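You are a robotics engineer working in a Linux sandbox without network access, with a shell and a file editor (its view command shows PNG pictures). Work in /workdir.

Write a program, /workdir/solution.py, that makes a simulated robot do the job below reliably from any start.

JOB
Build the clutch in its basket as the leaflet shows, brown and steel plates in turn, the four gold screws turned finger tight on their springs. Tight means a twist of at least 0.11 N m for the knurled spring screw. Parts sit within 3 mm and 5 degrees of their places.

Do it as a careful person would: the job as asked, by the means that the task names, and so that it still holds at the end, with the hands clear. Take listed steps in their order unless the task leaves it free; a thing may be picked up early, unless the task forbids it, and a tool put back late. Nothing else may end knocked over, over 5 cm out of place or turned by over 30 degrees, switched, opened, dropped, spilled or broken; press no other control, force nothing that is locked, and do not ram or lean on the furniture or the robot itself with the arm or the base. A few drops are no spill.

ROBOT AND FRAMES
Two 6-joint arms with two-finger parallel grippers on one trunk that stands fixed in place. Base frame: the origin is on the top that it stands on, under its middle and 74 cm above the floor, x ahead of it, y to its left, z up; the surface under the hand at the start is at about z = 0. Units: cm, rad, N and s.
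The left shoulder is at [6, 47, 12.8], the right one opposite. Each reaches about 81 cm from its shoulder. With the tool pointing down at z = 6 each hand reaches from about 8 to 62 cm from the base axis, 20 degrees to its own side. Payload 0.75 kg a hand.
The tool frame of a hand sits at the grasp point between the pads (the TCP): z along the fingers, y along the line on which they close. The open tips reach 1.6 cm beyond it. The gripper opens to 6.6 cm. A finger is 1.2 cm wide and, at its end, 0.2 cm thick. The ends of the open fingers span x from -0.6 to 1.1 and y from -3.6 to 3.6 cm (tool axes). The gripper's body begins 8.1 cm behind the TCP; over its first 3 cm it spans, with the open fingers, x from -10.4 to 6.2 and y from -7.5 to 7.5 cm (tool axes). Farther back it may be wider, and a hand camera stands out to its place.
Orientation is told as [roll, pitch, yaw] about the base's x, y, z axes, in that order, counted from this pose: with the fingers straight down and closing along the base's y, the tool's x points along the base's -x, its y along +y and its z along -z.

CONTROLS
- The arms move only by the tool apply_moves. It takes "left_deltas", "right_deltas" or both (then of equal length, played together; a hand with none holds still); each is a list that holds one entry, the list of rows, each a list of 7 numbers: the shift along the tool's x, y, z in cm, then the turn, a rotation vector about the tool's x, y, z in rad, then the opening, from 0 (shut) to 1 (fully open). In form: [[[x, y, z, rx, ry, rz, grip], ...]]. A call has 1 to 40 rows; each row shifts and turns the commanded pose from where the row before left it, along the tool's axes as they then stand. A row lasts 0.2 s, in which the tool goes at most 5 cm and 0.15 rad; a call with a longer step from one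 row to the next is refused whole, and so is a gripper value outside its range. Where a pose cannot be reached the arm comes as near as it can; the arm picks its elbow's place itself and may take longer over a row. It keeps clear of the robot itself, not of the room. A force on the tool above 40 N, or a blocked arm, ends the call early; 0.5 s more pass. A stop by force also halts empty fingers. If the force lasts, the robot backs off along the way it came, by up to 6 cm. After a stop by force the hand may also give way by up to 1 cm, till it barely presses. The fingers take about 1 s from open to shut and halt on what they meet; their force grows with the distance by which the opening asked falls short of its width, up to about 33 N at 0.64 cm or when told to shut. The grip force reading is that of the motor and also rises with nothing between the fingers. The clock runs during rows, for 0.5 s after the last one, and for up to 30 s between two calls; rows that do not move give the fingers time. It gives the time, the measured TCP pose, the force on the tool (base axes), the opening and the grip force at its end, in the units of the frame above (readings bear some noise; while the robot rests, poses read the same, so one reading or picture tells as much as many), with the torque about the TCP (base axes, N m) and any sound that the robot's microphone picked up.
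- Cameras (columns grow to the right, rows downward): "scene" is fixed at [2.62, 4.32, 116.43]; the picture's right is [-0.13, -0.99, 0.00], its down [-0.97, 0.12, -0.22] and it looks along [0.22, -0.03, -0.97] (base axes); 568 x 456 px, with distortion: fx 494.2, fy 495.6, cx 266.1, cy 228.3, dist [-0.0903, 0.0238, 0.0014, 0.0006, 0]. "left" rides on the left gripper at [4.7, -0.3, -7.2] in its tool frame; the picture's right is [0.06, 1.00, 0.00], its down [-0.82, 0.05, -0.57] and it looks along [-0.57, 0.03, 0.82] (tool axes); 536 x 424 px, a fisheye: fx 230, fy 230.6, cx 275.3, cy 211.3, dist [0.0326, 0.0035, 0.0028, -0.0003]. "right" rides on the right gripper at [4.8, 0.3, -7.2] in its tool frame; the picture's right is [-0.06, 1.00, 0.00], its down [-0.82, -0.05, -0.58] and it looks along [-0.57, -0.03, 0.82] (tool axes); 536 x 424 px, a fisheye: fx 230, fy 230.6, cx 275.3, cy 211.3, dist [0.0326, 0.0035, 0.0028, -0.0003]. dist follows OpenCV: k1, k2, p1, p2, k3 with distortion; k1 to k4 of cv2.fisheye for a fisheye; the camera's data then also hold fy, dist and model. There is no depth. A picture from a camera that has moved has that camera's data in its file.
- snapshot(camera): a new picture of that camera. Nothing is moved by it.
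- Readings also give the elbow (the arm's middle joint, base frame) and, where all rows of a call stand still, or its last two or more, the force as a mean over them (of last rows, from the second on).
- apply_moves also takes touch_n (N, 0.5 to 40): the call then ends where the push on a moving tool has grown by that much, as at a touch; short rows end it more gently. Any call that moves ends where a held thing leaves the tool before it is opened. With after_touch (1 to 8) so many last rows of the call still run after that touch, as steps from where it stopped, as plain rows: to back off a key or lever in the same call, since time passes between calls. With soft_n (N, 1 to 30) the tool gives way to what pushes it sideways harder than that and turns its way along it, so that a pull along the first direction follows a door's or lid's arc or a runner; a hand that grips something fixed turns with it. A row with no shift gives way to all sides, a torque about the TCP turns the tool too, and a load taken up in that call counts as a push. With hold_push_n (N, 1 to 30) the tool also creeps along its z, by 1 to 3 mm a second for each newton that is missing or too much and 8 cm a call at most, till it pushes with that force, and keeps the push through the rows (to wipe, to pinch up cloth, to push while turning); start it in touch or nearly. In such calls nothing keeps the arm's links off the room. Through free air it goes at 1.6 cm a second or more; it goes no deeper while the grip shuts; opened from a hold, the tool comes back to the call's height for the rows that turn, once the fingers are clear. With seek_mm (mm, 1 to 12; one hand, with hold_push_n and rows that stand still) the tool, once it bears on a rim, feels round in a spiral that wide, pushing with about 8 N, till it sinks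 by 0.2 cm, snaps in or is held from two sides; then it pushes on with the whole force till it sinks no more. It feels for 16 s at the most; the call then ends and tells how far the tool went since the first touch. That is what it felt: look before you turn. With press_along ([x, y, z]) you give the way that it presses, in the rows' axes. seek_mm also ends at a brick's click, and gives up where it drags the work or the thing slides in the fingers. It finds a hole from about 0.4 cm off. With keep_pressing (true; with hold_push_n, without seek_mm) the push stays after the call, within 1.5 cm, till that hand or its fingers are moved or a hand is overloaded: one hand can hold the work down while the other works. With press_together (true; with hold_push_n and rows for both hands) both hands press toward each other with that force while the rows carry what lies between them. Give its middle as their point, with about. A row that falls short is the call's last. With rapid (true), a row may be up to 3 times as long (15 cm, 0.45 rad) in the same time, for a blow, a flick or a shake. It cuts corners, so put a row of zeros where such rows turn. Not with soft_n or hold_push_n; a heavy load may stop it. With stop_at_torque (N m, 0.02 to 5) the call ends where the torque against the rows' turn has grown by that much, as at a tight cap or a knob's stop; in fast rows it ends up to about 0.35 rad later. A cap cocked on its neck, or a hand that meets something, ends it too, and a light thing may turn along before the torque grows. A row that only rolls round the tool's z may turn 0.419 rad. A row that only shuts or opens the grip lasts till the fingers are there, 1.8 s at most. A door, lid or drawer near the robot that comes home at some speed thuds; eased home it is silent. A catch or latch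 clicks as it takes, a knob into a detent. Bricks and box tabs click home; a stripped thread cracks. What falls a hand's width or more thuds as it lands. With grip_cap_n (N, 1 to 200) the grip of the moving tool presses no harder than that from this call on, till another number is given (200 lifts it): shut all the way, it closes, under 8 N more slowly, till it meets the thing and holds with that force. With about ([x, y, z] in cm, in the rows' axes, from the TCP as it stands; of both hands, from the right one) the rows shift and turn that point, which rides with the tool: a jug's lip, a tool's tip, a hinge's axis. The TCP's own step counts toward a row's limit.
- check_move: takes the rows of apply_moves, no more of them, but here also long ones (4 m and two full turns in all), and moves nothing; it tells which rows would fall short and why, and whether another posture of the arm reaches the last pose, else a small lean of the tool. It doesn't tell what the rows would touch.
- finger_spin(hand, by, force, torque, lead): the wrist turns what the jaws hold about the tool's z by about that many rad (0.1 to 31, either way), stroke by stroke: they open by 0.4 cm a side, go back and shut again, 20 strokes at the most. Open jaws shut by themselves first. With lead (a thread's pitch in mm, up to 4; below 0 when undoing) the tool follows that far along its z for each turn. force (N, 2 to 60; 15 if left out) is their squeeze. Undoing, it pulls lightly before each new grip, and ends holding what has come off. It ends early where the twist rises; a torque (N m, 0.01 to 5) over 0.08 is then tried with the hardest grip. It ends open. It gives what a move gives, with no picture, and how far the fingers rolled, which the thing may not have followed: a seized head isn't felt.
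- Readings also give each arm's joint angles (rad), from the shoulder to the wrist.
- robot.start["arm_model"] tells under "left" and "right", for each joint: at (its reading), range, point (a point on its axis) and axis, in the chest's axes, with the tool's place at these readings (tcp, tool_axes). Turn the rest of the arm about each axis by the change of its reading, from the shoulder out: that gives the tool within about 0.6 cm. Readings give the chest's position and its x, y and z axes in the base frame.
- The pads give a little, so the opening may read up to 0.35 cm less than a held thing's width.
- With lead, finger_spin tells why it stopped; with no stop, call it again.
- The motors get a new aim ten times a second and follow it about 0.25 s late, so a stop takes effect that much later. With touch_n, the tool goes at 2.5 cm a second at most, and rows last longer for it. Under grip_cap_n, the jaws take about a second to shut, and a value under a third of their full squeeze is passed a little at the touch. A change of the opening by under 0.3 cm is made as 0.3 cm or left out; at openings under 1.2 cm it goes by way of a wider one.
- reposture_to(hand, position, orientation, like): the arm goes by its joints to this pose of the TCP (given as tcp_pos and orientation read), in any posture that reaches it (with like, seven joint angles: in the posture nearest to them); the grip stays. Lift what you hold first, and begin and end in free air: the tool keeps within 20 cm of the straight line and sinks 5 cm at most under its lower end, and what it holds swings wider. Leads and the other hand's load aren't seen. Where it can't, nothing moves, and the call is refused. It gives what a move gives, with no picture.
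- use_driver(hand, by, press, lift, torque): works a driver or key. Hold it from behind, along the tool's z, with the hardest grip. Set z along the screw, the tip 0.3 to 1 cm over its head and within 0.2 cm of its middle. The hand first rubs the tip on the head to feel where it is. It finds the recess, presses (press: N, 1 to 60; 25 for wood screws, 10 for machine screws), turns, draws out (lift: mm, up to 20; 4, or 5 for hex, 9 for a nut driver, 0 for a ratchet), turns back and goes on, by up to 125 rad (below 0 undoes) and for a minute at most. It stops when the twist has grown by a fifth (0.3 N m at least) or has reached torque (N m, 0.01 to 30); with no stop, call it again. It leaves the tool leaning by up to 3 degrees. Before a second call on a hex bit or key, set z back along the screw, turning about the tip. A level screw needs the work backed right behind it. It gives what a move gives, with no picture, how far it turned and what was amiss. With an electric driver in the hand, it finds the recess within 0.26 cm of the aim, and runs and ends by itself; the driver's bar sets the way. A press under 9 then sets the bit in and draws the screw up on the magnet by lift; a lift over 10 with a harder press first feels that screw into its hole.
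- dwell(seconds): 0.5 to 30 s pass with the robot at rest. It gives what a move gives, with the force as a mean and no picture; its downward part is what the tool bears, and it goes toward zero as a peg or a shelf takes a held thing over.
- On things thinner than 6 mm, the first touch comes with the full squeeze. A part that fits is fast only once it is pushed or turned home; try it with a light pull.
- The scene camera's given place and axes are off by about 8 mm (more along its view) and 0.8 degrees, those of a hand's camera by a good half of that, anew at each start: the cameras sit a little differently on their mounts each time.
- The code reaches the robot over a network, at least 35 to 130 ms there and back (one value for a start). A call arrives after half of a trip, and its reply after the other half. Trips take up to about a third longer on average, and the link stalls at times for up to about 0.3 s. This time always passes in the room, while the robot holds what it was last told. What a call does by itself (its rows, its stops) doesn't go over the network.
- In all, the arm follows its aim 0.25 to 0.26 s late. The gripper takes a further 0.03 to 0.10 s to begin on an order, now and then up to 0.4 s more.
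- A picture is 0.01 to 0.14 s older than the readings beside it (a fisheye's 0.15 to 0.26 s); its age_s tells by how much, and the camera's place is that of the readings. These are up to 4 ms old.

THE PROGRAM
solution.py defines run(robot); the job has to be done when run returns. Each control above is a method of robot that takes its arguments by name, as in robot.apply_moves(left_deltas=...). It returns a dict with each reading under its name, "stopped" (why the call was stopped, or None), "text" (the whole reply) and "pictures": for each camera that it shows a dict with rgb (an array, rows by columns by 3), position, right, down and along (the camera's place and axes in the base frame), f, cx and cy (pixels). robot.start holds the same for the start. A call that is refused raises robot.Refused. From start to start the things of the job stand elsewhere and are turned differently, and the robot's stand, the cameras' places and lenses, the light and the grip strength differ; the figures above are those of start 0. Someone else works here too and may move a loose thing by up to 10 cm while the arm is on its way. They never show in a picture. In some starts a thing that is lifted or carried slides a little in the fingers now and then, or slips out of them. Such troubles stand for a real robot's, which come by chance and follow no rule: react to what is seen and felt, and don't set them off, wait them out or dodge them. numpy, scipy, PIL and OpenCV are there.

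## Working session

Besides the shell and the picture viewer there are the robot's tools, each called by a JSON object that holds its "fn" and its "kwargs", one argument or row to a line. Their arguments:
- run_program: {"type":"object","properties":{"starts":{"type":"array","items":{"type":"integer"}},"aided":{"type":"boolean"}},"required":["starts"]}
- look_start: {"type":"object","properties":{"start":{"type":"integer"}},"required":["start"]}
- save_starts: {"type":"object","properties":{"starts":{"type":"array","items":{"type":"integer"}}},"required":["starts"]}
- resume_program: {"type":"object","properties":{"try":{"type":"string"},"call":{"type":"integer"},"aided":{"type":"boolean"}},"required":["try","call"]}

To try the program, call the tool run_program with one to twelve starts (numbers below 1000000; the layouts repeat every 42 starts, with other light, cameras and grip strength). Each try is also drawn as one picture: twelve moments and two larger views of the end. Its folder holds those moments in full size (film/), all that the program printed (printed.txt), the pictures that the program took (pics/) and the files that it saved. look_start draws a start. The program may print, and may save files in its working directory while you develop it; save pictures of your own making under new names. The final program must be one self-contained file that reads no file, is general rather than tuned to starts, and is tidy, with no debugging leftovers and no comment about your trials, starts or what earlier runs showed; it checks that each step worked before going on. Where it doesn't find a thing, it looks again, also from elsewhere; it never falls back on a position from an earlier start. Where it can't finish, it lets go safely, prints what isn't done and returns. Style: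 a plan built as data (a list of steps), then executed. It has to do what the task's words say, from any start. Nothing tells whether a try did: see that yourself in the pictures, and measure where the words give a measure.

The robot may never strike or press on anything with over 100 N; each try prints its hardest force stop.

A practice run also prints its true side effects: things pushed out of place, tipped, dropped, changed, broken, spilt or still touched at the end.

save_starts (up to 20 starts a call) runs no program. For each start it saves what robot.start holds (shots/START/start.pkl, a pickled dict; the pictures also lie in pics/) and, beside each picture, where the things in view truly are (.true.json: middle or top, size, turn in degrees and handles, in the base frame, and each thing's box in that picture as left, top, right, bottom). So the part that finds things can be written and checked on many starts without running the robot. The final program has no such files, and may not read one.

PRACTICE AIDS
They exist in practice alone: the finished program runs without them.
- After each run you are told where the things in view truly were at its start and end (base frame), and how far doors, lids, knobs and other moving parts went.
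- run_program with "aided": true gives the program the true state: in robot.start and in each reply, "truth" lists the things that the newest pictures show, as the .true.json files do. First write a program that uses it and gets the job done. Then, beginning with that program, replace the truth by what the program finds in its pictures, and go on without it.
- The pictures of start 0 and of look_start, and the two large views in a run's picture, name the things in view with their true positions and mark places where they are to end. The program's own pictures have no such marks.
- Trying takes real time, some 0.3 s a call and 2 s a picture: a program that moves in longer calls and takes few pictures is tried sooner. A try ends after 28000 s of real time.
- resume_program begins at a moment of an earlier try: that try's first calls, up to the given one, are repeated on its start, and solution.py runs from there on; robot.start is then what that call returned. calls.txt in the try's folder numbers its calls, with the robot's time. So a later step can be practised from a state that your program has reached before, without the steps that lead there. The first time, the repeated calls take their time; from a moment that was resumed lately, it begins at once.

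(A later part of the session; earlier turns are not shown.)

```bash
cd /workdir; cat src/00_geometry.py src/10_camera.py src/15_colours.py
```

```text
"""Build the clutch pack: five plates, the lifter, the pressure plate, four springs and four screws.

The arms' readings are only roughly true, so every grasp and every insertion is steered by
fitting models of the parts to the hand cameras' pictures. Units: cm, rad, N.
"""
from dataclasses import dataclass

import cv2
import numpy as np
from scipy import ndimage
from scipy.optimize import least_squares
from scipy.spatial.transform import Rotation

X, Y, Z = np.eye(3)


class Trouble(Exception):
    """A step did not work out."""


class Stopped(Trouble):
    """The robot ended a move early."""


# ---------------------------------------------------------------- poses (4 x 4 matrices)

def rot(vector):
    return cv2.Rodrigues(np.asarray(vector, float))[0]


def rotvec(matrix):
    skew = np.array([matrix[2, 1] - matrix[1, 2], matrix[0, 2] - matrix[2, 0], matrix[1, 0] - matrix[0, 1]]) / 2
    sine, cosine = np.sqrt(skew @ skew), (np.trace(matrix) - 1) / 2
    if cosine < -0.9:
        return Rotation.from_matrix(matrix).as_rotvec()
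    return skew * (np.arctan2(sine, cosine) / sine if sine > 1e-12 else 1.0)


def cross(a, b):
    return np.array([a[1] * b[2] - a[2] * b[1], a[2] * b[0] - a[0] * b[2], a[0] * b[1] - a[1] * b[0]])


def frame(axes=None, at=(0, 0, 0)):
    pose = np.eye(4)
    pose[:3, 3] = at
    if axes is not None:
        pose[:3, :3] = axes
    return pose


def shift(x, y, z):
    return frame(at=(x, y, z))


def yawed(angle):
    return frame(rot(angle * Z))


def inverse(pose):
    return frame(pose[:3, :3].T, -pose[:3, :3].T @ pose[:3, 3])


def carry(pose, points):
    return np.asarray(points, float) @ pose[:3, :3].T + pose[:3, 3]


def nudge(six):
    return frame(rot(six[3:]), six[:3])


def difference(a, b):
    """Shift and turn from pose a to pose b, in the axes of a."""
    step = inverse(a) @ b
    return np.r_[step[:3, 3], rotvec(step[:3, :3])]


def blend(a, b, share):
    return a @ nudge(difference(a, b) * share)


def unit(vectors):
    return vectors / (np.linalg.norm(vectors, axis=-1, keepdims=True) + 1e-12)


def squared_up(matrix):
    u, _, v = np.linalg.svd(matrix)
    return u @ v


def heading(pose):
    return np.arctan2(pose[1, 0], pose[0, 0])


def lean(pose):
    """Angle between the pose's z and the vertical."""
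    return np.arccos(np.clip(pose[2, 2], -1, 1))


def apart(a, b):
    """Level distance between two poses."""
    return np.hypot(*(a[:2, 3] - b[:2, 3]))


def wrapped(angle, period=2 * np.pi):
    return (angle + period / 2) % period - period / 2


def turn_onto(a, b):
    """The least rotation that takes unit vector a to unit vector b."""
    axis = np.cross(a, b)
    if np.linalg.norm(axis) < 1e-9:
        axis = np.cross(a, X if abs(a[0]) < 0.9 else Y)
    return rot(unit(axis) * np.arccos(np.clip(a @ b, -1, 1)))


# ---------------------------------------------------------------- pictures

class View:
    """A hand camera's picture with the place from which it was taken."""

    def __init__(self, picture, pose, white=(1, 1, 1)):
        self.pose = pose
        self.focal = np.array([picture["f"], picture.get("fy", picture["f"])])
        self.middle = np.array([picture["cx"], picture["cy"]])
        self.lens = np.array(picture["dist"], float)[:4]
        self.rgb = cv2.GaussianBlur(picture["rgb"].astype(np.float32), (0, 0), 0.6) * np.float32(white)
        self.clear = np.ones(self.rgb.shape[:2], np.float32)
        self.tool = self.angles = None

    @property
    def eye(self):
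        return self.pose[:3, 3]

    def stretch(self, angle):
        square = angle * angle
        k = self.lens
        return 1 + square * (k[0] + square * (k[1] + square * (k[2] + square * k[3])))

    def project(self, points):
        local = (np.asarray(points, float) - self.eye) @ self.pose[:3, :3]
        radius = np.hypot(local[..., 0], local[..., 1]) + 1e-12
        angle = np.arctan2(radius, local[..., 2])
        return local[..., :2] * (angle * self.stretch(angle) / radius)[..., None] * self.focal + self.middle

    def rays(self, pixels):
        flat = (np.asarray(pixels, float) - self.middle) / self.focal
        bent = np.hypot(flat[..., 0], flat[..., 1]) + 1e-12
        angle = bent
        for _ in range(6):
            angle = bent / self.stretch(angle)
        local = np.concatenate([flat * (np.sin(angle) / bent)[..., None], np.cos(angle)[..., None]], -1)
        return local @ self.pose[:3, :3].T

    def at_height(self, pixels, z):
        rays = self.rays(pixels)
        return self.eye + rays * ((z - self.eye[2]) / np.minimum(rays[..., 2], -1e-3))[..., None]

    def sample(self, image, pixels, smooth=cv2.INTER_LINEAR):
        pixels = np.asarray(pixels, np.float32)
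        grid = pixels if pixels.ndim == 3 else pixels.reshape(1, -1, 2)
        values = cv2.remap(image, grid[..., 0], grid[..., 1], smooth)
        return values.reshape(pixels.shape[:-1] + image.shape[2:])

    def sees(self, points):
        return self.sample(self.clear, self.project(points)) > 0.5


@dataclass
class Edges:
    """Points on a model's edges; seen from outside, the body lies to the left of the direction."""
    points: np.ndarray
    directions: np.ndarray

    def __add__(self, other):
        return Edges(np.vstack([self.points, other.points]), np.vstack([self.directions, other.directions]))

    def __len__(self):
        return len(self.points)

    def where(self, keep):
        return Edges(self.points[keep], self.directions[keep])

    def moved(self, pose):
        return Edges(carry(pose, self.points), self.directions @ pose[:3, :3].T)

    def reversed(self):
        return Edges(self.points, -self.directions)

    def mirrored(self):
        return self + Edges(self.points * [1, -1, 1], self.directions * [-1, 1, -1])

    def around(self, count, phase=0.0):
        return joined([self.moved(yawed(phase + 2 * np.pi * k / count)) for k in range(count)])


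def joined(pieces):
    return Edges(np.vstack([e.points for e in pieces]), np.vstack([e.directions for e in pieces]))


def line(a, b, count, margin=0.12):
    a, b = np.array(a, float), np.array(b, float)
    return Edges(a + np.linspace(margin, 1 - margin, count)[:, None] * (b - a), np.tile(unit(b - a), (count, 1)))


def arc(radius, z, count, half=np.pi, centre=(0, 0)):
    angle = half * (2 * (np.arange(count) + 0.5) / count - 1)
    c, s = np.cos(angle), np.sin(angle)
    return Edges(np.c_[centre[0] + radius * c, centre[1] + radius * s, np.full(count, z)], np.c_[-s, c, 0 * c])


def edge_normals(view, edges):
    """The edges' pixels, and there the unit vectors along the edge and out of the body."""
    pixels = view.project(edges.points)
    along = unit(view.project(edges.points + 0.01 * edges.directions) - pixels)
    return pixels, along, along[:, ::-1] * [-1, 1]


def find_edges(view, edges, reach, judge=None):
    """Search across each model edge for the picture's edge; judge(inner, outer) rates the colours beside it."""
    pixels, along, out = edge_normals(view, edges)
    steps = np.arange(-reach - 2.5, reach + 2.51, 0.5)
    across = pixels[:, None] + out[:, None] * steps[:, None]
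    profile = sum(view.sample(view.rgb, across + side * along[:, None], cv2.INTER_CUBIC) for side in (-1, 0, 1)) / 3
    slope = np.linalg.norm(profile[:, 5:-3] - profile[:, 3:-5], axis=2)
    before, here, after = slope[:, :-2], slope[:, 1:-1], slope[:, 2:]
    steps = steps[5:-5]
    score = np.minimum(here, 25) * ((here > before) & (here >= after) & (here > 3.5))
    if judge is not None:
        score = score * judge(profile[:, 1:-9], profile[:, 9:-1])
    rows, best = np.arange(len(pixels)), (score * np.exp(-0.8 * (steps / reach) ** 2)).argmax(1)
    before, here, after = before[rows, best], here[rows, best], after[rows, best]
    offset = steps[best] + np.clip(0.25 * (before - after) / np.minimum(before - 2 * here + after, -1e-6), -0.3, 0.3)
    return pixels + out * offset[:, None], out, np.clip(score[rows, best] / 12, 0, 1)


@dataclass
class Fit:
    pose: np.ndarray
    support: float
    count: int
    covariance: np.ndarray

    @property
    def spread(self):
        return np.sqrt(np.diag(self.covariance))


def fit_edges(views, outline, pose, sigma, reaches, prior=None):
    """Refine a pose so that outline(view, pose), a list of (edges, judge), meets the pictures' edges.

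    sigma is the uncertainty of the prior pose: shifts along and turns about its own axes.
    """
    prior = pose if prior is None else prior
    stiffness = np.diag(1 / np.square(sigma))
    normal, support, count = stiffness, 0.0, 0
    for reach in reaches:
        found = [(view, edges.points, *find_edges(view, edges.moved(pose), reach, judge))
                 for view in views for edges, judge in outline(view, pose) if len(edges)]
        if not found:
            return Fit(pose, 0.0, 0, np.diag(np.square(sigma)))
        trust = np.concatenate([entry[4] for entry in found])

        def misses(trial):
            return np.concatenate([((view.project(carry(trial, points)) - seen) * out).sum(1)
                                   for view, points, seen, out, _ in found])

        miss = misses(pose)
        slopes = np.stack([(misses(pose @ nudge(step)) - miss) / 1e-4 for step in 1e-4 * np.eye(6)], 1)
        step, off = np.zeros(6), difference(prior, pose)
        for width in np.geomspace(max(reach, 1.0), max(reach / 5, 0.35), 5):
            weight = trust / (1 + ((miss + slopes @ step) / width) ** 2) / max(0.6, reach / 3) ** 2
            normal = slopes.T @ (slopes * weight[:, None]) + stiffness
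            step = -np.linalg.solve(normal, slopes.T @ (weight * miss) + stiffness @ off)
        pose = pose @ nudge(step)
        count = len(trust)
        support = float(np.mean((trust > 0.25) & (np.abs(miss + slopes @ step) < 0.9)))
    return Fit(pose, support, count, np.linalg.inv(normal))


# ---------------------------------------------------------------- colours

def ramp(value, low, high):
    return np.clip((value - low) / (high - low), 0, 1)


def tints(rgb):
    """Logarithms of red over green and of green over blue; both are zero for bare metal."""
    logs = np.log(np.maximum(rgb, 0) + 6)
    return logs[..., 0] - logs[..., 1], logs[..., 1] - logs[..., 2]


def blueness(rgb):
    return (rgb[..., 2] - rgb[..., 0]) / (rgb[..., 2] + rgb[..., 0] + 10)


def blue_inside(inner, outer):
    return ramp(blueness(inner) - blueness(outer), 0.1, 0.22)


def darker_inside(inner, outer):
    return ramp(outer.sum(-1) / (inner.sum(-1) + 1), 1.15, 1.5)
```

```bash
cd /workdir; cat src/20_shapes.py src/22_parts.py src/25_clutch.py
```

```text
# ---------------------------------------------------------------- shapes

def flanks(eye, radius, low, high, count, centre=(0, 0)):
    """The two side lines of an upright cylinder's outline as seen from eye."""
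    toward = eye[:2] - centre
    spread = np.arccos(min(0.999, radius / (np.linalg.norm(toward) + 1e-9)))
    right, left = (centre + radius * np.array([np.cos(a), np.sin(a)])
                   for a in np.arctan2(toward[1], toward[0]) + np.array([spread, -spread]))
    return line((*right, low), (*right, high), count) + line((*left, high), (*left, low), count)


def beyond(*overshoots):
    """Signed distance to a body, from how far a point lies past it along each of its axes."""
    return np.sqrt(sum(np.maximum(over, 0) ** 2 for over in overshoots)) + np.minimum(np.maximum.reduce(overshoots), 0)


@dataclass
class Tube:
    radius: float
    low: float
    high: float
    bore: float = 0.0
    centre: tuple = (0, 0)

    @property
    def size(self):
        return np.hypot(np.hypot(*self.centre) + self.radius, max(abs(self.low), abs(self.high)))

    def distance(self, points):
        radius = np.hypot(points[..., 0] - self.centre[0], points[..., 1] - self.centre[1])
        across = np.maximum(radius - self.radius, self.bore - radius) if self.bore else radius - self.radius
        return beyond(across, np.maximum(points[..., 2] - self.high, self.low - points[..., 2]))

    def rim(self, eye, z, count):
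        edges = arc(self.radius, z, count, centre=self.centre)
        return edges if eye[2] > z else edges.reversed()

    def edges(self, eye, count):
        """The rims and the side lines."""
        edges = self.rim(eye, self.high, count) + self.rim(eye, self.low, count)
        if np.hypot(*(eye[:2] - self.centre)) > 1.5 * self.radius and self.high - self.low > 0.5:
            edges += flanks(eye, self.radius, self.low, self.high, max(3, count // 4), self.centre)
        return edges


@dataclass
class Block:
    centre: tuple
    half: tuple

    @property
    def size(self):
        return np.linalg.norm(np.abs(self.centre) + self.half)

    def distance(self, points):
        return beyond(*np.moveaxis(np.abs(points - self.centre) - self.half, -1, 0))

    def top(self, spacing):
        """The edges of the upper face."""
        corners = [np.add(self.centre, np.multiply(self.half, (x, y, 1))) for x, y in ((1, -1), (1, 1), (-1, 1), (-1, -1))]
        return joined([line(a, b, max(2, int(np.linalg.norm(b - a) / spacing)), min(0.3, 0.3 / np.linalg.norm(b - a)))
                       for a, b in zip(corners, corners[1:] + corners[:1])])


class Shape:
    """A body made of solids, with the edges by which a picture shows its pose."""
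    solids = ()

    @property
    def size(self):
        return max(solid.size for solid in self.solids)

    def distance(self, points):
        return np.minimum.reduce([solid.distance(points) for solid in self.solids])

    def inside(self, points):
        return self.distance(points) < -0.03


RAY_STEPS = np.r_[np.arange(0.15, 3, 0.09), np.arange(3, 26, 0.2)]


def in_sight(view, points, bodies):
    """Which points the picture shows; bodies is a list of (shape, pose) that may stand in the way."""
    seen = view.sees(points)
    for shape, pose in bodies:
        if seen.any():
            local = carry(inverse(pose), points[seen])
            toward = unit(carry(inverse(pose), view.eye) - local)
            steps = RAY_STEPS[RAY_STEPS < min(13.0, np.linalg.norm(local, axis=1).max() + shape.size)]
            seen[seen] = ~shape.inside(local[:, None] + toward[:, None] * steps[:, None]).any(1)
    return seen


def outline_of(shape, others=(), groups=slice(None)):
    def outline(view, pose):
        bodies = [(shape, pose), *others]
        return [(edges.where(in_sight(view, carry(pose, edges.points), bodies)), judge)
                for edges, judge in shape.edges(carry(inverse(pose), view.eye))[groups]]
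    return outline
# ---------------------------------------------------------------- the parts (z is up as they are built in)

POST_OFFSET = 1.905
POSTS = POST_OFFSET * np.array([[1, 1], [-1, 1], [-1, -1], [1, -1]])


class Ring(Shape):
    """A flat ring with lugs that reach from its band out or in to the radius lug_end."""
    INNER, OUTER = 4.33, 5.5

    def lug_distance(self, points):
        radius = np.hypot(points[..., 0], points[..., 1])
        angle = wrapped(np.arctan2(points[..., 1], points[..., 0]) - self.phase, 2 * np.pi / self.folds)
        along = np.abs(radius * np.cos(angle) - (self.lug_end + 5) / 2) - abs(self.lug_end - 5) / 2
        return beyond(along, np.abs(radius * np.sin(angle)) - self.lug_half, np.abs(points[..., 2] - self.height / 2) - self.height / 2)

    def distance(self, points):
        return np.minimum(self.solids[0].distance(points), self.lug_distance(points))


class BrownPlate(Ring):
    name, height, folds, phase, lug_end, lug_half, size = "brown plate", 0.3, 8, 0.0, 6.3, 0.59, 6.4
    solids = (Tube(Ring.OUTER, 0, height, Ring.INNER),)
    band = arc(5.52, height, 5, 0.25).around(8, np.pi / 8) + arc(Ring.INNER, height, 48).reversed()
    tabs = (line((6.3, -0.59, 0.26), (6.3, 0.59, 0.26), 4) + line((6.3, 0.59, 0.26), (5.5, 0.59, 0.26), 3, 0.25).mirrored()).around(8)

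    def edges(self, eye):
        return [(self.band, None), (self.tabs, None)]


class SteelPlate(Ring):
    name, height, folds, phase, lug_end, lug_half, size = "steel plate", 0.2, 6, np.pi / 6, 3.95, 0.5, 5.6
    solids = (Tube(Ring.OUTER, 0, height, Ring.INNER),)
    band = arc(Ring.OUTER, height, 56) + arc(Ring.INNER, height, 6, 0.36).around(6).reversed()
    teeth = (line((3.95, 0.5, height), (3.95, -0.5, height), 4) + line((4.33, 0.5, height), (3.95, 0.5, height), 2, 0.35).mirrored()).around(6, phase)

    def edges(self, eye):
        return [(self.band, None), (self.teeth, None)]


class PressurePlate(Shape):
    name, height, folds = "pressure plate", 2.6, 4
    solids = disc, boss = Tube(5.5, 0, 0.8), Tube(1.29, 0.8, height)
    holes = arc(0.61, 0.8, 14, centre=POSTS[0]).around(4) + arc(0.67, height, 14)

    def edges(self, eye):
        return [(self.disc.edges(eye, 48), None), (self.boss.edges(eye, 20), None), (self.holes, darker_inside)]


class Lifter(Shape):
    name, height, folds = "lifter", 3.4, 0
    solids = stem, flange, pin = Tube(0.37, 0, 1.43), Tube(1.1, 1.43, 1.65), Tube(0.58, 1.65, 3.3)

    def edges(self, eye):
        return [(self.stem.edges(eye, 12) + self.flange.edges(eye, 32) + self.pin.edges(eye, 20), None)]


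class Spring(Shape):
    name, height, folds = "spring", 2.4, 0
    solids = coil, = Tube(0.88, 0.08, 2.3, 0.66),

    def edges(self, eye):
        return [(self.coil.edges(eye, 28), None)]


class Screw(Shape):
    name, height, folds = "screw", 1.35, 0
    solids = shank, flange, head = Tube(0.29, -1.1, 0), Tube(0.95, 0, 0.15), Tube(0.81, 0.15, height)

    def edges(self, eye):
        return [(self.head.edges(eye, 28) + self.flange.edges(eye, 28), None), (self.shank.edges(eye, 16), None)]


BROWN, STEEL, PRESSURE_PLATE, LIFTER, SPRING, SCREW = BrownPlate(), SteelPlate(), PressurePlate(), Lifter(), Spring(), Screw()
# ---------------------------------------------------------------- the clutch

POST_TOP, POST_RADIUS = 9.05, 0.56
BASE_HALF, BASE_TOP, BASKET_TOP, HUB_TOP, HUB_FLANGE, SHAFT_TOP = 8.48, 1.2, 6.8, 6.3, 4.7, 5.67


def clutch_height(x, y):
    radius, angle = np.hypot(x, y), np.arctan2(y, x)
    off_slot = np.abs(radius * np.sin(wrapped(angle, np.pi / 4)))
    off_groove = np.abs(radius * np.sin(wrapped(angle - np.pi / 6, np.pi / 3)))
    layers = [
        (np.hypot(np.abs(x) - POST_OFFSET, np.abs(y) - POST_OFFSET) < POST_RADIUS, POST_TOP),
        (radius < 0.88, SHAFT_TOP),
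        (radius < 1.3, 5.27),
        ((radius > 3.34) & ((radius < 3.73) | ((radius < 4.06) & (off_groove > 0.7))), HUB_TOP),
        ((radius > 5.6) & (radius < 6.07) & (off_slot > 0.75), BASKET_TOP),
        (radius < 5.38, HUB_FLANGE),
        (radius < 6.07, 4.2),
        (radius < 7.1, 2.6),
        (np.hypot(np.abs(x) - 7.38, np.abs(y) - 7.38) < 0.5, 1.75),
        (np.maximum(np.abs(x), np.abs(y)) < BASE_HALF, BASE_TOP)]
    return np.select([where for where, _ in layers], [height for _, height in layers], 0.0)


class Clutch:
    """The empty basket and hub on their blue base; the origin is on the table under the middle."""
    CELL, HALF = 0.05, 9.0
    size = 13.0
    grid = np.arange(-HALF, HALF + CELL / 2, CELL)
    relief = ndimage.grey_erosion(clutch_height(*np.meshgrid(grid, grid, indexing="ij")), size=3)
    base = line((BASE_HALF, -BASE_HALF, BASE_TOP), (BASE_HALF, BASE_HALF, BASE_TOP), 24, 0.03).around(4)
    holes = arc(0.285, POST_TOP, 12, centre=POSTS[0]).around(4)
    details = joined([
        arc(0.604, 1.36, 10, centre=(7.38, 7.38)).around(4),
        arc(0.55, 8.96, 14, centre=POSTS[0]).around(4),
        line((6.011, 0.985, BASKET_TOP), (5.624, 2.329, BASKET_TOP), 4).mirrored().around(8),
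        arc(3.34, HUB_TOP, 40),
        arc(3.73, HUB_TOP, 3, 0.12).around(6, np.pi / 6),
        line((4.058, 0, HUB_TOP), (3.846, 1.334, HUB_TOP), 3, 0.2).mirrored().around(6),
        arc(5.38, HUB_FLANGE, 40),
        arc(0.883, SHAFT_TOP, 14),
        line((1.39, 0, 5.27), (0.695, 1.204, 5.27), 3, 0.2).around(6)])

    @classmethod
    def inside(cls, points):
        cells = np.clip(np.rint((points[..., :2] + cls.HALF) / cls.CELL).astype(int), 0, len(cls.grid) - 1)
        return points[..., 2] < cls.relief[cells[..., 0], cells[..., 1]] - 0.02

    @classmethod
    def edges(cls, eye):
        sides = joined([flanks(eye, POST_RADIUS, 6.0, 8.6, 5, centre) for centre in POSTS])
        return [(cls.base, blue_inside), (cls.holes, darker_inside), (cls.details + sides, None)]
```

```bash
cd /workdir; cat src/30_arm.py src/40_calibration.py
```

```text
# ---------------------------------------------------------------- the hand

FULL_OPENING = 6.6
TIP = np.array([0.32, 0.0, 1.61])
TIP_NEAR, TIP_FAR = np.array([0.81, 0, 1.615]), np.array([-0.167, 0, 1.6])
FINGER_FAR, FINGER_NEAR = np.array([-2.39, 0.614, -4.47]), np.array([1.345, 1.349, -1.07])
TIP_BACK = TIP_NEAR + 0.182 * Y
DOWN = np.diag([-1.0, 1.0, -1.0])


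def hand_axes(azimuth, slant=0.0):
    """The camera looks toward azimuth; with slant the fingers point that way too."""
    return rot(azimuth * Z) @ rot(-slant * Y) @ DOWN


def finger_edges(opening):
    edges = line(TIP_FAR, TIP_NEAR, 5, 0.2) + line(FINGER_FAR, TIP_FAR, 24, 0.06) + line(TIP_BACK, FINGER_NEAR, 12, 0.1)
    return edges.reversed().moved(shift(0, opening / 2, 0)).mirrored()


def mask_hand(view, tool, opening):
    """Mark where the picture shows neither the fingers nor the rim of the lens."""
    root = TIP_FAR + 1.5 * (FINGER_FAR - TIP_FAR)
    knuckle = TIP_BACK + 1.8 * (FINGER_NEAR - TIP_BACK)
    corners = np.array([root, TIP_FAR, TIP_NEAR, TIP_BACK, knuckle, knuckle + [1.5, 0.5, 0], knuckle + [1.5, 40, 0], root + 40 * Y, root])
    border = np.vstack([np.linspace(a, b, 24) for a, b in zip(corners, corners[1:])]) + opening / 2 * Y
    clear = np.zeros(view.clear.shape, np.uint8)
    cv2.circle(clear, tuple(int(c) for c in view.middle), int(1.16 * view.focal[0]), 1, -1)
    clear[int(view.project(carry(tool, FINGER_FAR))[1]):] = 0
    for side in (1, -1):
        cv2.fillPoly(clear, [np.rint(view.project(carry(tool, border * [1, side, 1]))).astype(np.int32)], 0)
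    view.clear = cv2.erode(clear, cv2.getStructuringElement(cv2.MORPH_ELLIPSE, (7, 7)), borderValue=0).astype(np.float32)


def camera_mount(picture, reading, opening):
    """The camera's pose in the tool frame, from where the fingers lie in its picture."""
    axes = squared_up(np.array([picture["right"], picture["down"], picture["along"]], float).T)
    view = View(picture, inverse(reading) @ frame(axes, picture["position"]))
    edges = finger_edges(opening)
    out = edge_normals(view, edges)[2]
    shade = np.log(view.rgb.mean(2) + 10)
    best, best_score = None, -np.inf
    steps = np.arange(-1.69, 1.7, 0.13)
    for z in steps:
        shifts = np.stack(np.meshgrid(steps, steps, [z]), -1).reshape(-1, 3)
        pixels = view.project(edges.points + shifts[:, None])
        score = np.clip(view.sample(shade, pixels + 2 * out) - view.sample(shade, pixels - 2 * out), -0.3, 0.5).mean(1)
        if score.max() > best_score:
            best, best_score = shifts[score.argmax()], score.max()
    fit = fit_edges([view], lambda *_: [(edges, darker_inside)], shift(*best), [0.5] * 3 + [0.006] * 3, (4, 2, 1.5, 1.5), np.eye(4))
    return inverse(fit.pose) @ view.pose, fit.support


# ---------------------------------------------------------------- the arms

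JOINTS = [0, 1, 3, 4, 5, 6]
TICK = 0.00175


def angle_about(axis, a, b):
    return np.arctan2(axis @ cross(a, b), a @ b - (a @ axis) * (b @ axis))


class Linkage:
    """An arm's ideal geometry: waist, shoulder, elbow and a ball wrist."""

    def __init__(self, model, chest):
        self.rest = np.array(model["at"])[JOINTS]
        self.limits = np.array(model["range"])[JOINTS]
        self.points = carry(chest, np.array(model["point"])[JOINTS])
        self.axes = unit(np.array(model["axis"])[JOINTS]) @ chest[:3, :3].T
        self.rest_tool = chest @ frame(squared_up(np.array(model["tool_axes"], float).T), model["tcp"])

    def links(self, angles):
        moved = [np.eye(4)]
        for point, axis, angle in zip(self.points, self.axes, angles - self.rest):
            turn = rot(axis * angle)
            moved.append(moved[-1] @ frame(turn, point - turn @ point))
        return moved[1:]

    def tool(self, angles):
        return self.links(angles)[-1] @ self.rest_tool

    def solve(self, pose):
        """Joint angles for a tool pose, elbow up and wrist bent down; None beyond the reach."""
        waist, lift, bend, twist, pitch, roll = self.axes
        shoulder, elbow, wrist = self.points[[1, 2, 4]]
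        motion = pose @ inverse(self.rest_tool)
        goal, upper, fore = carry(motion, wrist) - shoulder, elbow - shoulder, wrist - elbow
        cosine = (goal @ goal - upper @ upper - fore @ fore) / (2 * np.sqrt((upper @ upper) * (fore @ fore)))
        if abs(cosine) > 1:
            return None
        first = angle_about(waist, wrist - shoulder, goal)
        third = np.arccos(cosine) - angle_about(bend, upper, fore)
        second = angle_about(lift, upper + rot(bend * third) @ fore, rot(-waist * first) @ goal)
        left = (rot(waist * first) @ rot(lift * second) @ rot(bend * third)).T @ motion[:3, :3]
        fifth = np.arccos(np.clip(-twist @ left @ roll, -1, 1)) - np.arccos(-twist @ roll)
        fifth *= np.sign(angle_about(pitch, -twist, roll))
        fourth = angle_about(twist, rot(pitch * fifth) @ roll, left @ roll)
        sixth = angle_about(roll, pitch, (rot(twist * fourth) @ rot(pitch * fifth)).T @ left @ pitch)
        return wrapped(self.rest + np.array([first, second, third, fourth, fifth, sixth]))


class Arm:
    """One arm: where its hand truly is, and how to bring it somewhere in spite of the joints' friction."""
    ERROR_SIZES = np.r_[0.03, 0.012, 0.012, 0.06, 0.05, 0.06, 2.0, 2.0, 0.3, 0.008, 0.008, 0.008, 0.06, 0.06, 0.08, 0.004, 0.004, 0.004]

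    def __init__(self, robot, side):
        self.robot, self.side = robot, side
        start = robot.start
        chest = frame(squared_up(np.array(start["chest axes"], float).T), start["chest position"])
        self.linkage = Linkage(start["arm_model"][side], chest)
        self.set_errors(np.zeros(18))
        self.note(start)
        self.aim = self.angles.copy()
        self.sag = np.zeros(6)
        self.friction = np.array([0.003, 0.010, 0.010, 0.003, 0.003, 0.004])
        self.grip = 1.0
        self.white = np.ones(3)
        self.mount, self.mount_support = camera_mount(start["pictures"][side], self.linkage.tool(self.angles), self.opening)

    def set_errors(self, errors):
        """Offsets of the joints' readings, of the arm's foot and of the fingers."""
        self.errors = errors
        foot = frame(at=self.linkage.points[0])
        self.foot = foot @ nudge(errors[6:12]) @ inverse(foot)
        self.hand = nudge(errors[12:])

    def note(self, reply):
        self.reply = reply
        self.angles = np.array(reply[self.side + "_joint angles"], float)[JOINTS]
        self.opening = float(reply[self.side + "_grip_width"])

    def tool_at(self, angles):
        return self.foot @ self.linkage.tool(angles + self.errors[:6]) @ self.hand

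    @property
    def tool(self):
        return self.tool_at(self.angles)

    @property
    def shoulder(self):
        return carry(self.foot, self.linkage.points[1])

    def solve(self, pose):
        """The joints' readings at a true tool pose, or None where the arm cannot work well."""
        angles = self.linkage.solve(inverse(self.foot) @ pose @ inverse(self.hand))
        if angles is None:
            return None
        angles = wrapped(angles - self.errors[:6])
        low, high = self.linkage.limits.T
        fits = np.all((angles > low + 0.05) & (angles < high - 0.05)) and angles[2] > 0.45 and angles[4] > 0.25
        return angles if fits else None

    def view_from(self, picture):
        view = View(picture, self.tool @ self.mount, self.white)
        view.tool, view.angles = self.tool, self.angles
        mask_hand(view, view.tool, self.opening)
        return view

    def look(self):
        return self.view_from(self.robot.snapshot(camera=self.side)["pictures"][self.side])

    def send(self, rows, **options):
        self.note(self.robot.apply_moves(**{self.side + "_deltas": [[[*map(float, row), self.grip] for row in rows]]}, **options))
        return self.reply["stopped"]

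    def play(self, aims, pause=1):
        """Command a series of joint angles, one row each."""
        poses = [self.linkage.tool(angles) for angles in (self.aim, *aims)]
        rows = [difference(a, b) for a, b in zip(poses, poses[1:])] + [np.zeros(6)] * pause
        for first in range(0, len(rows), 40):
            stopped = self.send(rows[first:first + 40])
            if stopped:
                self.aim = self.angles + self.sag
                raise Stopped(f"the {self.side} arm was stopped: {stopped}")
        self.aim = np.array(aims[-1])

    def follow(self, path, pace=4.0, pause=1):
        """Go through joint postures, leading each joint by its friction; pace is in cm a row."""
        began, aims, last, lead = self.angles, [], self.angles, np.zeros(6)
        for angles in path:
            lead = self.friction * np.sign(angles - last) * (np.abs(angles - last) > 0.55 * TICK)
            before, after = aims[-1] if aims else self.aim, angles + self.sag + lead
            taken_up = last + self.sag + lead
            if np.abs(taken_up - before).max() > 0.004 and np.abs(after - taken_up).max() > 0.02:
                aims += self.spaced(before, taken_up, 4.0)
            aims += self.spaced(aims[-1] if aims else self.aim, after, pace)
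            began, last = last, angles
        self.play(aims, pause)
        lag = self.aim - self.angles
        moved = (self.angles - began) * np.sign(lead) > 1.5 * TICK
        self.sag = np.where(moved, lag - lead, np.clip(self.sag, lag - self.friction, lag + self.friction))

    def spaced(self, a, b, pace):
        rough = [self.linkage.tool(a + (b - a) * share) for share in np.linspace(0, 1, 7)]
        steps = np.array([difference(p, q) for p, q in zip(rough, rough[1:])])
        longest = max(np.linalg.norm(steps[:, :3], axis=1).max() / pace, np.linalg.norm(steps[:, 3:], axis=1).max() / min(0.13, 0.06 * pace))
        count = max(1, int(np.ceil(6 * longest)))
        return [a + (b - a) * (k + 1) / count for k in range(count)]

    def line_to(self, pose):
        """Postures along the straight way to a pose, or None where a part of it is out of reach."""
        start = self.tool
        step = difference(start, pose)
        count = int(np.ceil(max(np.linalg.norm(step[:3]) / 1.5, np.linalg.norm(step[3:]) / 0.12, 1e-3)))
        path = [self.solve(blend(start, pose, (k + 1) / count)) for k in range(count)]
        if any(angles is None for angles in path) or np.abs(np.diff([self.angles, *path], axis=0)).max() > 0.8:
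            return None
        return path

    def miss(self, pose):
        """How far the fingertips are from a pose, counting a turn as it shows 2 cm away."""
        step = difference(self.tool @ frame(at=TIP), pose @ frame(at=TIP))
        return np.linalg.norm(step[:3]) + 2 * max(0.0, np.linalg.norm(step[3:]) - 0.008)

    def move(self, pose, within=0.3, tries=4, pace=2.0):
        """Go straight to a pose and correct until the readings show it; tells whether they do."""
        for attempt in range(tries):
            if self.miss(pose) <= (within if attempt else min(within, 0.05)):
                return True
            path = self.line_to(pose)
            if path is None:
                raise Trouble(f"the {self.side} arm cannot reach a pose")
            self.follow(path, pace if attempt == 0 else 0.5)
        return self.miss(pose) <= within

    def set_opening(self, width, **options):
        self.grip = float(np.clip(width / FULL_OPENING, 0, 1))
        self.send([np.zeros(6)], **options)

    def swing(self, angles, pause=2):
        self.follow([angles], 4.0, pause)

    def look_pose(self, target, azimuth, slant, distance, aside=0.0):
        """The tool pose that has a point in the free part of the picture."""
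        axes = hand_axes(azimuth, slant)
        return frame(axes, target - axes @ (self.mount[:3, 3] + distance * unit(np.array([-0.12, aside, 1]))))

    def bearing(self, point):
        return np.arctan2(*(point[:2] - self.shoulder[:2])[::-1])

    def feel_friction(self):
        """Rock all joints to and fro: their lag tells the friction and the sag."""
        middle, lags = self.aim.copy(), []
        for side in (1, -1, 1, -1):
            goal = middle + 0.035 * side
            self.play([self.aim + (goal - self.aim) * share for share in (0.4, 0.7, 0.9, 1.0)], 2)
            lags.append(self.aim - self.angles)
        forth, back = lags[2], (lags[1] + lags[3]) / 2
        self.friction = np.clip(0.85 * (forth - back) / 2, 0.0, 0.025)
        self.sag = (forth + back) / 2
# ---------------------------------------------------------------- calibration on the clutch

def fit_clutch_roughly(view, guess):
    wide = [3, 3, 2, 0.08, 0.08, 0.15]
    fit = fit_edges([view], outline_of(Clutch, groups=slice(1)), guess, wide, (36, 24, 14, 8, 4, 3))
    fits = [fit_edges([view], outline_of(Clutch), fit.pose @ yawed(turn), wide, (4, 3, 2, 1.5)) for turn in (0, np.pi / 2)]
    return max(fits, key=lambda fit: fit.support)


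def find_clutch(view):
    """Try the model on every patch of blue."""
    blue = (blueness(view.rgb) > 0.12) & (view.clear > 0) & (view.rgb.max(2) > 30)
    patches, count = ndimage.label(ndimage.binary_closing(ndimage.binary_opening(blue), iterations=4))
    fits = []
    for patch in np.argsort(-np.bincount(patches.ravel(), minlength=count + 1)[1:])[:4] + 1:
        places = view.at_height(np.argwhere(patches == patch)[:, ::-1], BASE_TOP)[:, :2]
        middle, _, degrees = cv2.minAreaRect(places.astype(np.float32))
        for turn in (0.0, wrapped(np.radians(degrees), np.pi / 2)):
            fits.append(fit_clutch_roughly(view, shift(*middle, 0) @ yawed(turn)))
    fits = [fit for fit in fits if fit.support > 0.6 and fit.count > 200 and lean(fit.pose) < 0.25]
    return max(fits, key=lambda fit: fit.support, default=None)


@dataclass
class Sighting:
    """The clutch as one picture shows it, in the tool frame."""
    angles: np.ndarray
    pose: np.ndarray
    weight: np.ndarray

    @classmethod
    def of(cls, view, fit):
        covariance = 4 * fit.covariance + np.diag(np.square([0.03] * 3 + [0.0015] * 3))
        return cls(view.angles, inverse(view.tool) @ fit.pose, np.linalg.inv(np.linalg.cholesky(covariance)))


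def calibrate(arm, sightings, clutch, clutch_known):
    """Fit the arm's errors, and the clutch's place unless it is known, to the sightings."""
    sizes = arm.ERROR_SIZES if clutch_known else np.r_[arm.ERROR_SIZES[:6], 0.3, 0.3, arm.ERROR_SIZES[8:]]

    def placed(values):
        return clutch if clutch_known else shift(*values[18:20], 0) @ yawed(values[20])

    def misses(values):
        arm.set_errors(values[:18].copy())
        seen = [s.weight @ difference(s.pose, inverse(arm.tool_at(s.angles)) @ placed(values)) for s in sightings]
        return np.concatenate([*seen, values[:18] / sizes])

    first = arm.errors if clutch_known else np.r_[arm.errors, clutch[:2, 3], heading(clutch)]
    best = least_squares(misses, first, loss="soft_l1", f_scale=3.0, x_scale="jac", max_nfev=12).x
    return placed(best), np.sqrt(np.mean(misses(best)[:-18] ** 2))


def varied(postures, count):
    """The first posture and others that differ most from each other, in a handy order."""
    scaled = np.array(postures) * [3, 2, 1.5, 1.5, 1.5, 0.6]
    chosen = [0]
    while len(chosen) < min(count, len(postures)):
        chosen.append(int(np.linalg.norm(scaled[:, None] - scaled[chosen], axis=2).min(1).argmax()))
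    ordered = [chosen.pop(0)]
    while chosen:
        ordered.append(min(chosen, key=lambda k: np.abs(postures[k] - postures[ordered[-1]]).max()))
        chosen.remove(ordered[-1])
    return [postures[k] for k in ordered]
```

```bash
cd /workdir; for f in lib.py build.py rec.py xbase.py xexp.py colours.py t.py truth.py mkstate.py; do echo "#### $f"; cat dev/$f; done
```

```text
#### lib.py
import glob,pickle,sys,json,time
sys.path.insert(0,'/workdir/dev')
from view import mont,ld
for _f in sorted(glob.glob('/workdir/src/*.py')): exec(compile(open(_f).read(),_f,'exec'),globals())
np.set_printoptions(precision=3,suppress=True,linewidth=160)
def read_tool(r,h): return frame(Rotation.from_euler('xyz',r[h+'_orientation']).as_matrix()@np.diag([-1.,1,-1]),r[h+'_tcp_pos'])
def read_cam(p): return frame(squared_up(np.array([p['right'],p['down'],p['along']]).T),p['position'])
def overlay(v,pts,sc=3,pad=12,gam=.8,cols=((0,255,0),(255,0,255),(0,255,255),(255,255,0))):
    im=cv2.resize((255*np.clip(v.rgb[:,:,::-1]/255.,0,1)**gam).astype(np.uint8),None,fx=sc,fy=sc,interpolation=cv2.INTER_CUBIC)
    if not isinstance(pts,list): pts=[pts]
    al=[]
    for k,P in enumerate(pts):
        if not len(P): continue
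        uv=v.project(P);al.append(uv)
        for p in (uv+.5)*sc-.5: cv2.circle(im,tuple(np.round(p).astype(int)),1,cols[k%len(cols)],-1)
    if pad is None or not al: return im[::-1,::-1]
    uv=np.vstack(al);a=np.maximum((uv.min(0)-pad)*sc,0).astype(int);b=((uv.max(0)+pad)*sc).astype(int)
    return im[a[1]:b[1],a[0]:b[0]][::-1,::-1]
def unpack(r):
    if isinstance(r,str): return r
    r=dict(r)
    if r.get('pictures'): r['pictures']={k:{**p,'rgb':cv2.imdecode(p['rgb'],-1)} for k,p in r['pictures'].items()}
    return r
class EndOfReplay(BaseException): pass
class Replay:
    class Refused(Exception): pass
    def __init__(s,d,stop=None):
        d=sorted(glob.glob(f'/workdir/runs/{d}*'))[0] if '/' not in d else d
        st,s.log=ld(d+'/rec.pkl'); s.start=unpack(st); s.i=0; s.stop=stop; s.truth=s.start.get('truth'); s.t=0; s.dir=d
    def __getattr__(s,name):
        def call(**kw):
            if s.i>=len(s.log) or s.i==s.stop: raise EndOfReplay()
            n,k,r=s.log[s.i]
            if n!=name or (k.keys()!=kw.keys()) or k.get('camera')!=kw.get('camera'): raise EndOfReplay(f'diverged at {s.i}: {n} vs {name}')
            s.i+=1
            if isinstance(r,str): raise s.Refused(r)
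            s.t=r.get('t',s.t)
            if r.get('truth'): s.truth=r['truth']
            return unpack(r)
        return call
def bgr(v,gam=.8): return (255*np.clip(v.rgb[::-1,::-1,::-1]/255.,0,1)**gam).astype(np.uint8)
def load_views(d):
    out={}
    for k,x in ld(sorted(glob.glob(f'/workdir/runs/{d}*'))[0]+'/views.pkl').items():
        v=View.__new__(View);v.__dict__.update(x);v.rgb=v.rgb.astype(np.float32);v.clear=v.clear.astype(np.float32);out[k]=v
    return out
def ortho(v,x0,x1,y0,y1,z,res=.05,gam=.8):
    g=np.stack(np.meshgrid(np.arange(x1,x0,-res),np.arange(y1,y0,-res),[z],indexing='ij'),-1)[:,:,0]
    im=v.sample(v.rgb,v.project(g),cv2.INTER_CUBIC);return (255*np.clip(im[:,:,::-1]/255.,0,1)**gam).astype(np.uint8)
#### build.py
import sys,glob
parts=[open(f).read().strip('\n') for f in sorted(glob.glob('/workdir/src/*.py'))]
args=sys.argv[1:]
if args!=['final']:
    parts+=[open(f'/workdir/dev/{a}.py').read() for a in args]+[open('/workdir/dev/rec.py').read()]
open('/workdir/solution.py','w').write('\n\n\n'.join(parts)+'\n')
compile(open('/workdir/solution.py').read(),'solution','exec')
#### rec.py
# ---- dev recorder
import pickle as _pk, time as _time
class Recorder:
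    def __init__(s,robot):
        s._r=robot; s.start=robot.start; s.Refused=robot.Refused; s.log=[]; s.truth=robot.start.get('truth'); s.t=0
    @staticmethod
    def pack(r):
        r=dict(r)
        if r.get('pictures'):
            r['pictures']={k:{**p,'rgb':cv2.imencode('.png',p['rgb'])[1]} for k,p in r['pictures'].items()}
        return r
    def __getattr__(s,name):
        def call(**kw):
            try: r=getattr(s._r,name)(**kw)
            except s.Refused as e:
                s.log.append((name,kw,str(e))); raise
            s.log.append((name,kw,s.pack(r))); s.t=r.get('t',s.t)
            if r.get('truth'): s.truth=r['truth']
            return r
        return call
    def save(s): _pk.dump((s.pack(s.start),s.log),open('rec.pkl','wb'))
_run=run
def run(robot):
    global REC
    np.set_printoptions(precision=2,suppress=True,linewidth=170)
    REC=r=Recorder(robot)
    try: _run(r)
    finally: r.save(); print('calls',len(r.log),'pics',sum(l[0]=='snapshot' for l in r.log),'cpu',round(_time.process_time()))
#### xbase.py
import pickle
VIEWS={}
def keep(name,v): VIEWS[name]=v; return v
def dump():
    pickle.dump({k:dict(v.__dict__,rgb=v.rgb.astype(np.float16),clear=v.clear>0) for k,v in VIEWS.items()},open('views.pkl','wb'))
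def park(a):
    s=1 if a.side=='left' else -1
    a.swing(a.solve(frame(hand_axes(0),(24,s*45,24))))
def setup(robot,sides=('right','left'),n=9):
    arms={s:Arm(robot,s) for s in('left','right')}
    fits=[find_clutch(a.view_from(robot.start['pictures'][s])) for s,a in arms.items()]
    f=max([f for f in fits if f],key=lambda f:f.support)
    clutch=shift(*f.pose[:2,3],0)@yawed(wrapped(heading(f.pose),np.pi))
    for a in arms.values(): a.feel_friction(); print(a.side,'friction',a.friction*1e3,'sag',a.sag*1e3)
    park(arms[[s for s in arms if s!=sides[0]][0]])
    for s in sides:
        a=arms[s];c=clutch[:3,3]+3*Z;out=a.bearing(c)
        poses=[a.look_pose(c,out+az,sl,d,asd) for sl in(.2,.45,0,.75,-.3) for az in(0,.8,-.8,1.6,-1.6,2.5,-2.5) for d in(27,23) for asd in(0,.3,-.3)]
        qs=[a.solve(p) for p in poses if carry(p,TIP)[2]>13 and carry(p,(0,0,-10))[0]<c[0]+12 and np.hypot(*carry(p,(0,0,-10))[:2])>20]
        qs=[q for q in qs if q is not None and q[2]>.6 and q[2]<2.4]
        S=[]
        for q in varied(qs,n):
            a.swing(q);v=a.look();f=fit_clutch_roughly(v,clutch)
            if f.support>.7:
                S.append(Sighting.of(v,f));e=difference(clutch,f.pose);clutch,rms=calibrate(a,S,clutch,s!=sides[0])
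                print(s,'pred',e[:3],np.degrees(wrapped(e[3:],np.pi)),round(f.support,2),round(rms,2),'land',(a.angles-q)*1e3)
            else: print(s,'bad',f.support,f.count)
        print(s,'errors',np.degrees(a.errors[:6]),a.errors[6:9],np.degrees(a.errors[9:12]),a.errors[12:15],np.degrees(a.errors[15:]))
        if s!=sides[-1]: park(a)
    print('clutch',clutch[:3,3],np.degrees(heading(clutch)))
    return arms,clutch
def truth_to_world(robot,clutch):
    br=[t['centre'] for t in robot.start['truth'] if 'brown' in t['name']]
    return clutch@shift(-min(t[0] for t in br)-4.5,19-min(t[1] for t in br),0)
def goto(a,pose,high=14):
    t=a.tool
    if carry(t,TIP)[2]<high-1 and apart(t,pose)>3: a.move(shift(0,0,high-carry(t,TIP)[2])@t,2,1,4)
    up=shift(0,0,max(0,high-carry(pose,TIP)[2]))@pose
    q=a.solve(up)
    if apart(a.tool,pose)>3 or np.linalg.norm(difference(a.tool,pose)[3:])>.5: a.swing(q if q is not None else a.solve(pose))
    a.move(pose,.3,2,3)
class _P(pickle.Pickler):
    def persistent_id(s,o):
        if type(o).__name__ in('Recorder','Replay'): return ('robot',)
        if isinstance(o,type) and globals().get(o.__name__) is o and o.__module__==Arm.__module__: return ('g',o.__name__)
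        if isinstance(o,Shape):
            for k,v in globals().items():
                if v is o: return ('g',k)
def save_state(name,obj):
    with open(name,'wb') as f: _P(f).dump(obj)
def load_state(name,robot):
    class U(pickle.Unpickler):
        def persistent_load(s,p): return robot if p[0]=='robot' else globals()[p[1]]
    return U(open(name,'rb')).load()
#### xexp.py
KIND={'brown':BROWN,'steel':STEEL,'press':PRESSURE_PLATE,'clutc':LIFTER,'green':SPRING,'knurl':SCREW}
def truths(kind,T=None): return [t for t in (T or REC.truth) if KIND.get(t['name'][:5]) is kind]
def tpose(t,W):
    k=KIND[t['name'][:5]];c=np.array(t['centre'],float)
    R=rot(np.radians(t['yaw'])*Z)@rot(np.radians(t['tilt'])*X)
    mid=.125 if k is SCREW else k.height/2
    return W@frame(R,c)@shift(0,0,-mid)
def tshow(kind,W,clutch,near=9):
    out=[]
    for t in truths(kind):
        p=inverse(clutch)@tpose(t,W)
        if np.hypot(*p[:2,3])<near: out.append(f"({p[0,3]:.1f},{p[1,3]:.1f},{p[2,3]:.2f} y{t['yaw']:.0f} t{t['tilt']})")
    return kind.name+' '+' '.join(out)
def grip_pose(point,axes,depth=0.0):
    return frame(axes,point)@frame(at=-TIP+depth*Z)
def fitpart(v,kind,pose,sig,reach=(8,5,3,2,1.5),others=()):
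    return fit_edges([v],outline_of(kind,others),pose,sig,reach)
def fitclutch(v,clutch,others=()):
    return fit_edges([v],outline_of(Clutch,others),clutch,[.3,.3,.3,.01,.01,.01],(5,3,2,1.5))
def force(a): return np.array(a.reply[a.side+'_force'])
def six(d): return f"{d[:3]*10} mm {np.degrees(d[3:])} deg"
def close(a,cap=200):
    a.set_opening(0,grip_cap_n=cap); a.send([np.zeros(6)]*2)
def pick(a,kind,pose,rel,opening,name,cap=200):
    a.set_opening(6.6)
    goto(a,shift(0,0,3.5)@pose@rel,13)
    a.send([np.zeros(6)]);v=keep(name+'_pre',a.look());f=fitpart(v,kind,pose,[.4,.4,.15,.02,.02,.05],(12,8,5,3,2,1.5))
    print(name,'found',six(difference(pose,f.pose)),round(f.support,2));v.fit=f.pose
    pose=frame(pose[:3,:3]@rot(Z*difference(pose,f.pose)[5]),f.pose[:3,3]) if kind.folds else frame(pose[:3,:3],f.pose[:3,3])
    a.set_opening(opening)
    a.move(shift(0,0,.7)@pose@rel,.2,2,1.5);a.move(pose@rel,.12,4,.7)
    print(' at',six(difference(pose@rel,a.tool)));close(a,cap)
    held=inverse(a.tool)@pose;print(' width',a.opening,a.reply[a.side+'_gripper_force'])
    rise(a,4)
    v=keep(name+'_held',a.look());f=fitpart(v,kind,a.tool@held,[.2,.2,.15,.04,.04,.04],(8,5,3,2,1.5));v.fit=f.pose
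    print(' held',six(difference(a.tool@held,f.pose)),round(f.support,2),f.count,'spread',f.spread[:3]*10,np.degrees(f.spread[3:]))
    return inverse(a.tool)@f.pose
def align(a,kind,held,clutch,place,name,tries=5,others=()):
    for k in range(tries):
        v=keep(name+f'_al{k}',a.look())
        f=fitpart(v,kind,a.tool@held,[.1,.1,.1,.02,.02,.02],(4,2,1.5));held=inverse(a.tool)@f.pose;v.fit=f.pose
        c=fitclutch(v,clutch,[(kind,f.pose),*others]);v.clutch=c.pose
        d=difference(c.pose@place,f.pose)
        print(' align',six(d),round(f.support,2),round(c.support,2),c.count,'clutch',difference(clutch,c.pose)[:3]*10)
        if np.hypot(*d[:2])<.06 and np.abs(d[3:]).max()<.02 or k==tries-1: break
        a.move(c.pose@place@inverse(held),.06,3,.7)
    return held,c.pose
def rise(a,h,pace=1.5):
    for back in np.arange(0,12,.5):
        b=a.bearing(a.tool[:3,3]);p=shift(-back*np.cos(b),-back*np.sin(b),h)@a.tool
        if a.solve(p) is not None: break
    if back:
        for hh in np.arange(h,0,-.5):
            u=shift(0,0,hh)@a.tool
            if a.solve(u) is not None: a.move(u,1,1,pace);break
    a.move(p,1,1,pace)
def descend(a,pose,pace=.3):
    f0=force(a);a.follow(a.line_to(pose),pace,2);print(' down',six(difference(pose,a.tool)),force(a)-f0)
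def seek(a,mm=4,push=8,**kw):
    t0=a.tool;a.send([np.zeros(6)]*3,hold_push_n=push,seek_mm=mm,**kw);a.aim=a.angles+a.sag
    print(' seek',six(difference(t0,a.tool)),a.reply['stopped'],'|',a.reply['text'][:420].replace('\n',' '))
def release(a,by=.7): a.set_opening(a.opening+by);a.send([np.zeros(6)]*2)
#### colours.py
from lib import *
from truth import things
class Rb:
    def __init__(s,st): s.start=st
out=[]
for s in range(0,42):
    st=ld(f'../shots/{s}/start.pkl');T=things(s)
    br=[t['centre'] for t in T if t['name'].startswith('brown')];O=np.array([min(b[0] for b in br)+4.5,min(b[1] for b in br)-19,0])
    for side in('left','right'):
        a=Arm(Rb(st),side);v=a.view_from(st['pictures'][side]);f=find_clutch(v)
        if f is None: print(s,side,'none');continue
        P=f.pose@yawed(wrapped(heading(f.pose),np.pi/2)-heading(f.pose));v.pose=shift(*O)@inverse(P)@v.pose
        pts=np.vstack([arc(3.55,HUB_TOP,40).points,arc(5.85,BASKET_TOP,3,.14).around(8,np.pi/8).points,arc(6.5,2.6,40).points,arc(4.8,HUB_FLANGE,40).points])+O
        ok=in_sight(v,pts,[(Clutch,shift(*O))]);c=v.sample(v.rgb,v.project(pts[ok]));c=c[(c.max(1)<240)&(c.min(1)>40)]
        w=np.median(c/c[:,1:2],0);rec=dict(s=s,side=side,w=w,lum=np.median(c[:,1]),sup=f.support)
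        rgb=v.rgb/w
        def col(P):
            P=np.array(P,float).reshape(-1,3);P=P[v.sees(P)&(np.linalg.norm(P-v.eye,axis=1)<48)];return v.sample(rgb.astype(np.float32),v.project(P)) if len(P) else np.zeros((0,3))
        g=np.stack(np.meshgrid(np.arange(8,50,1.),np.arange(-40,40,1.),[0]),-1).reshape(-1,3)
        rec['wood']=col(g[np.abs(g-O).max(1)>12]);rec['metal']=c/w
        rec['gold']=col([np.array(t['centre'])-[0,0,.4] for t in T if t['name'].startswith('knurl') and t['tilt']==180])
        rec['green']=col([t['centre'] for t in T if t['name'].startswith('green')])
        rec['brown']=col([arc(4.9,.1,24).points+t['centre'] for t in T if t['name'].startswith('brown')])
        rec['steel']=col([arc(4.9,.1,24).points+t['centre'] for t in T if t['name'].startswith('steel') and t['tilt']<2])
        rec['blue']=col(line((8,-6,1.2),(8,6,1.2),8).around(4).points+O)
        out.append(rec)
pickle.dump(out,open('colours.pkl','wb'))
#### t.py
from lib import *
out=ld('colours.pkl')
print('white R,B',np.percentile([r['w'][[0,2]] for r in out],[0,50,100],axis=0).T,'lum',np.percentile([r['lum'] for r in out],[0,50,100]),'sup',np.percentile([r['sup'] for r in out],[0,10,50]))
W=np.array([np.median(np.c_[tints(r['wood'])],0) for r in out]);print('wood',np.percentile(W,[0,10,50,90,100],axis=0).T)
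im=np.full((900,1000,3),255,np.uint8)
for x in np.arange(-1.5,1.1,.5): cv2.line(im,(int(600+350*x),0),(int(600+350*x),900),(200,200,200) if x else (0,0,0))
for y in np.arange(-1,2.6,.5): cv2.line(im,(0,int(640-250*y)),(1000,int(640-250*y)),(200,200,200) if y else (0,0,0))
for k,c,st,rad in(('wood',(120,180,220),40,1),('blue',(255,0,0),3,1),('brown',(0,0,160),3,1),('metal',(90,90,90),8,1),('steel',(255,0,255),3,1),('green',(0,160,0),1,3),('gold',(0,140,255),1,3)):
    for r in out:
        for x,y in np.c_[tints(r[k][::st])]: cv2.circle(im,(int(600+350*x),int(640-250*y)),rad,c,-1)
cv2.imwrite('a.png',im)
#### truth.py
import json,sys
def things(s):
    out={}
    for c in ['scene','left','right']:
        for t in json.load(open(f'/workdir/shots/{s}/pics/000_{c}.true.json'))['things']:
            out[(t['name'],tuple(t['centre']))]=t
    return list(out.values())
if __name__=='__main__':
  for s in list(range(45))+[84,85]:
    T=things(s)
    print('==',s)
    names=sorted(set(t['name'] for t in T))
    for n in names:
        print('  ',n[:14],' '.join(f"({t['centre'][0]},{t['centre'][1]},{t['centre'][2]} y{t['yaw']:.0f} t{t['tilt']})" for t in T if t['name']==n))
#### mkstate.py
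from lib import *
import io,contextlib
run_,x,stop=sys.argv[1],sys.argv[2],int(sys.argv[3])
exec(open('xbase.py').read());exec(open('xexp.py').read())
_ls=load_state
def load_state(*a):
    global ST;ST=_ls(*a);return ST
exec(open(x+'.py').read())
REC=r=Replay(run_,stop)
try:
  with contextlib.redirect_stdout(io.StringIO()): body(r)
except EndOfReplay as e: print(e)
print(r.i);save_state(f'{r.dir}/s{stop}.pkl',ST)
```

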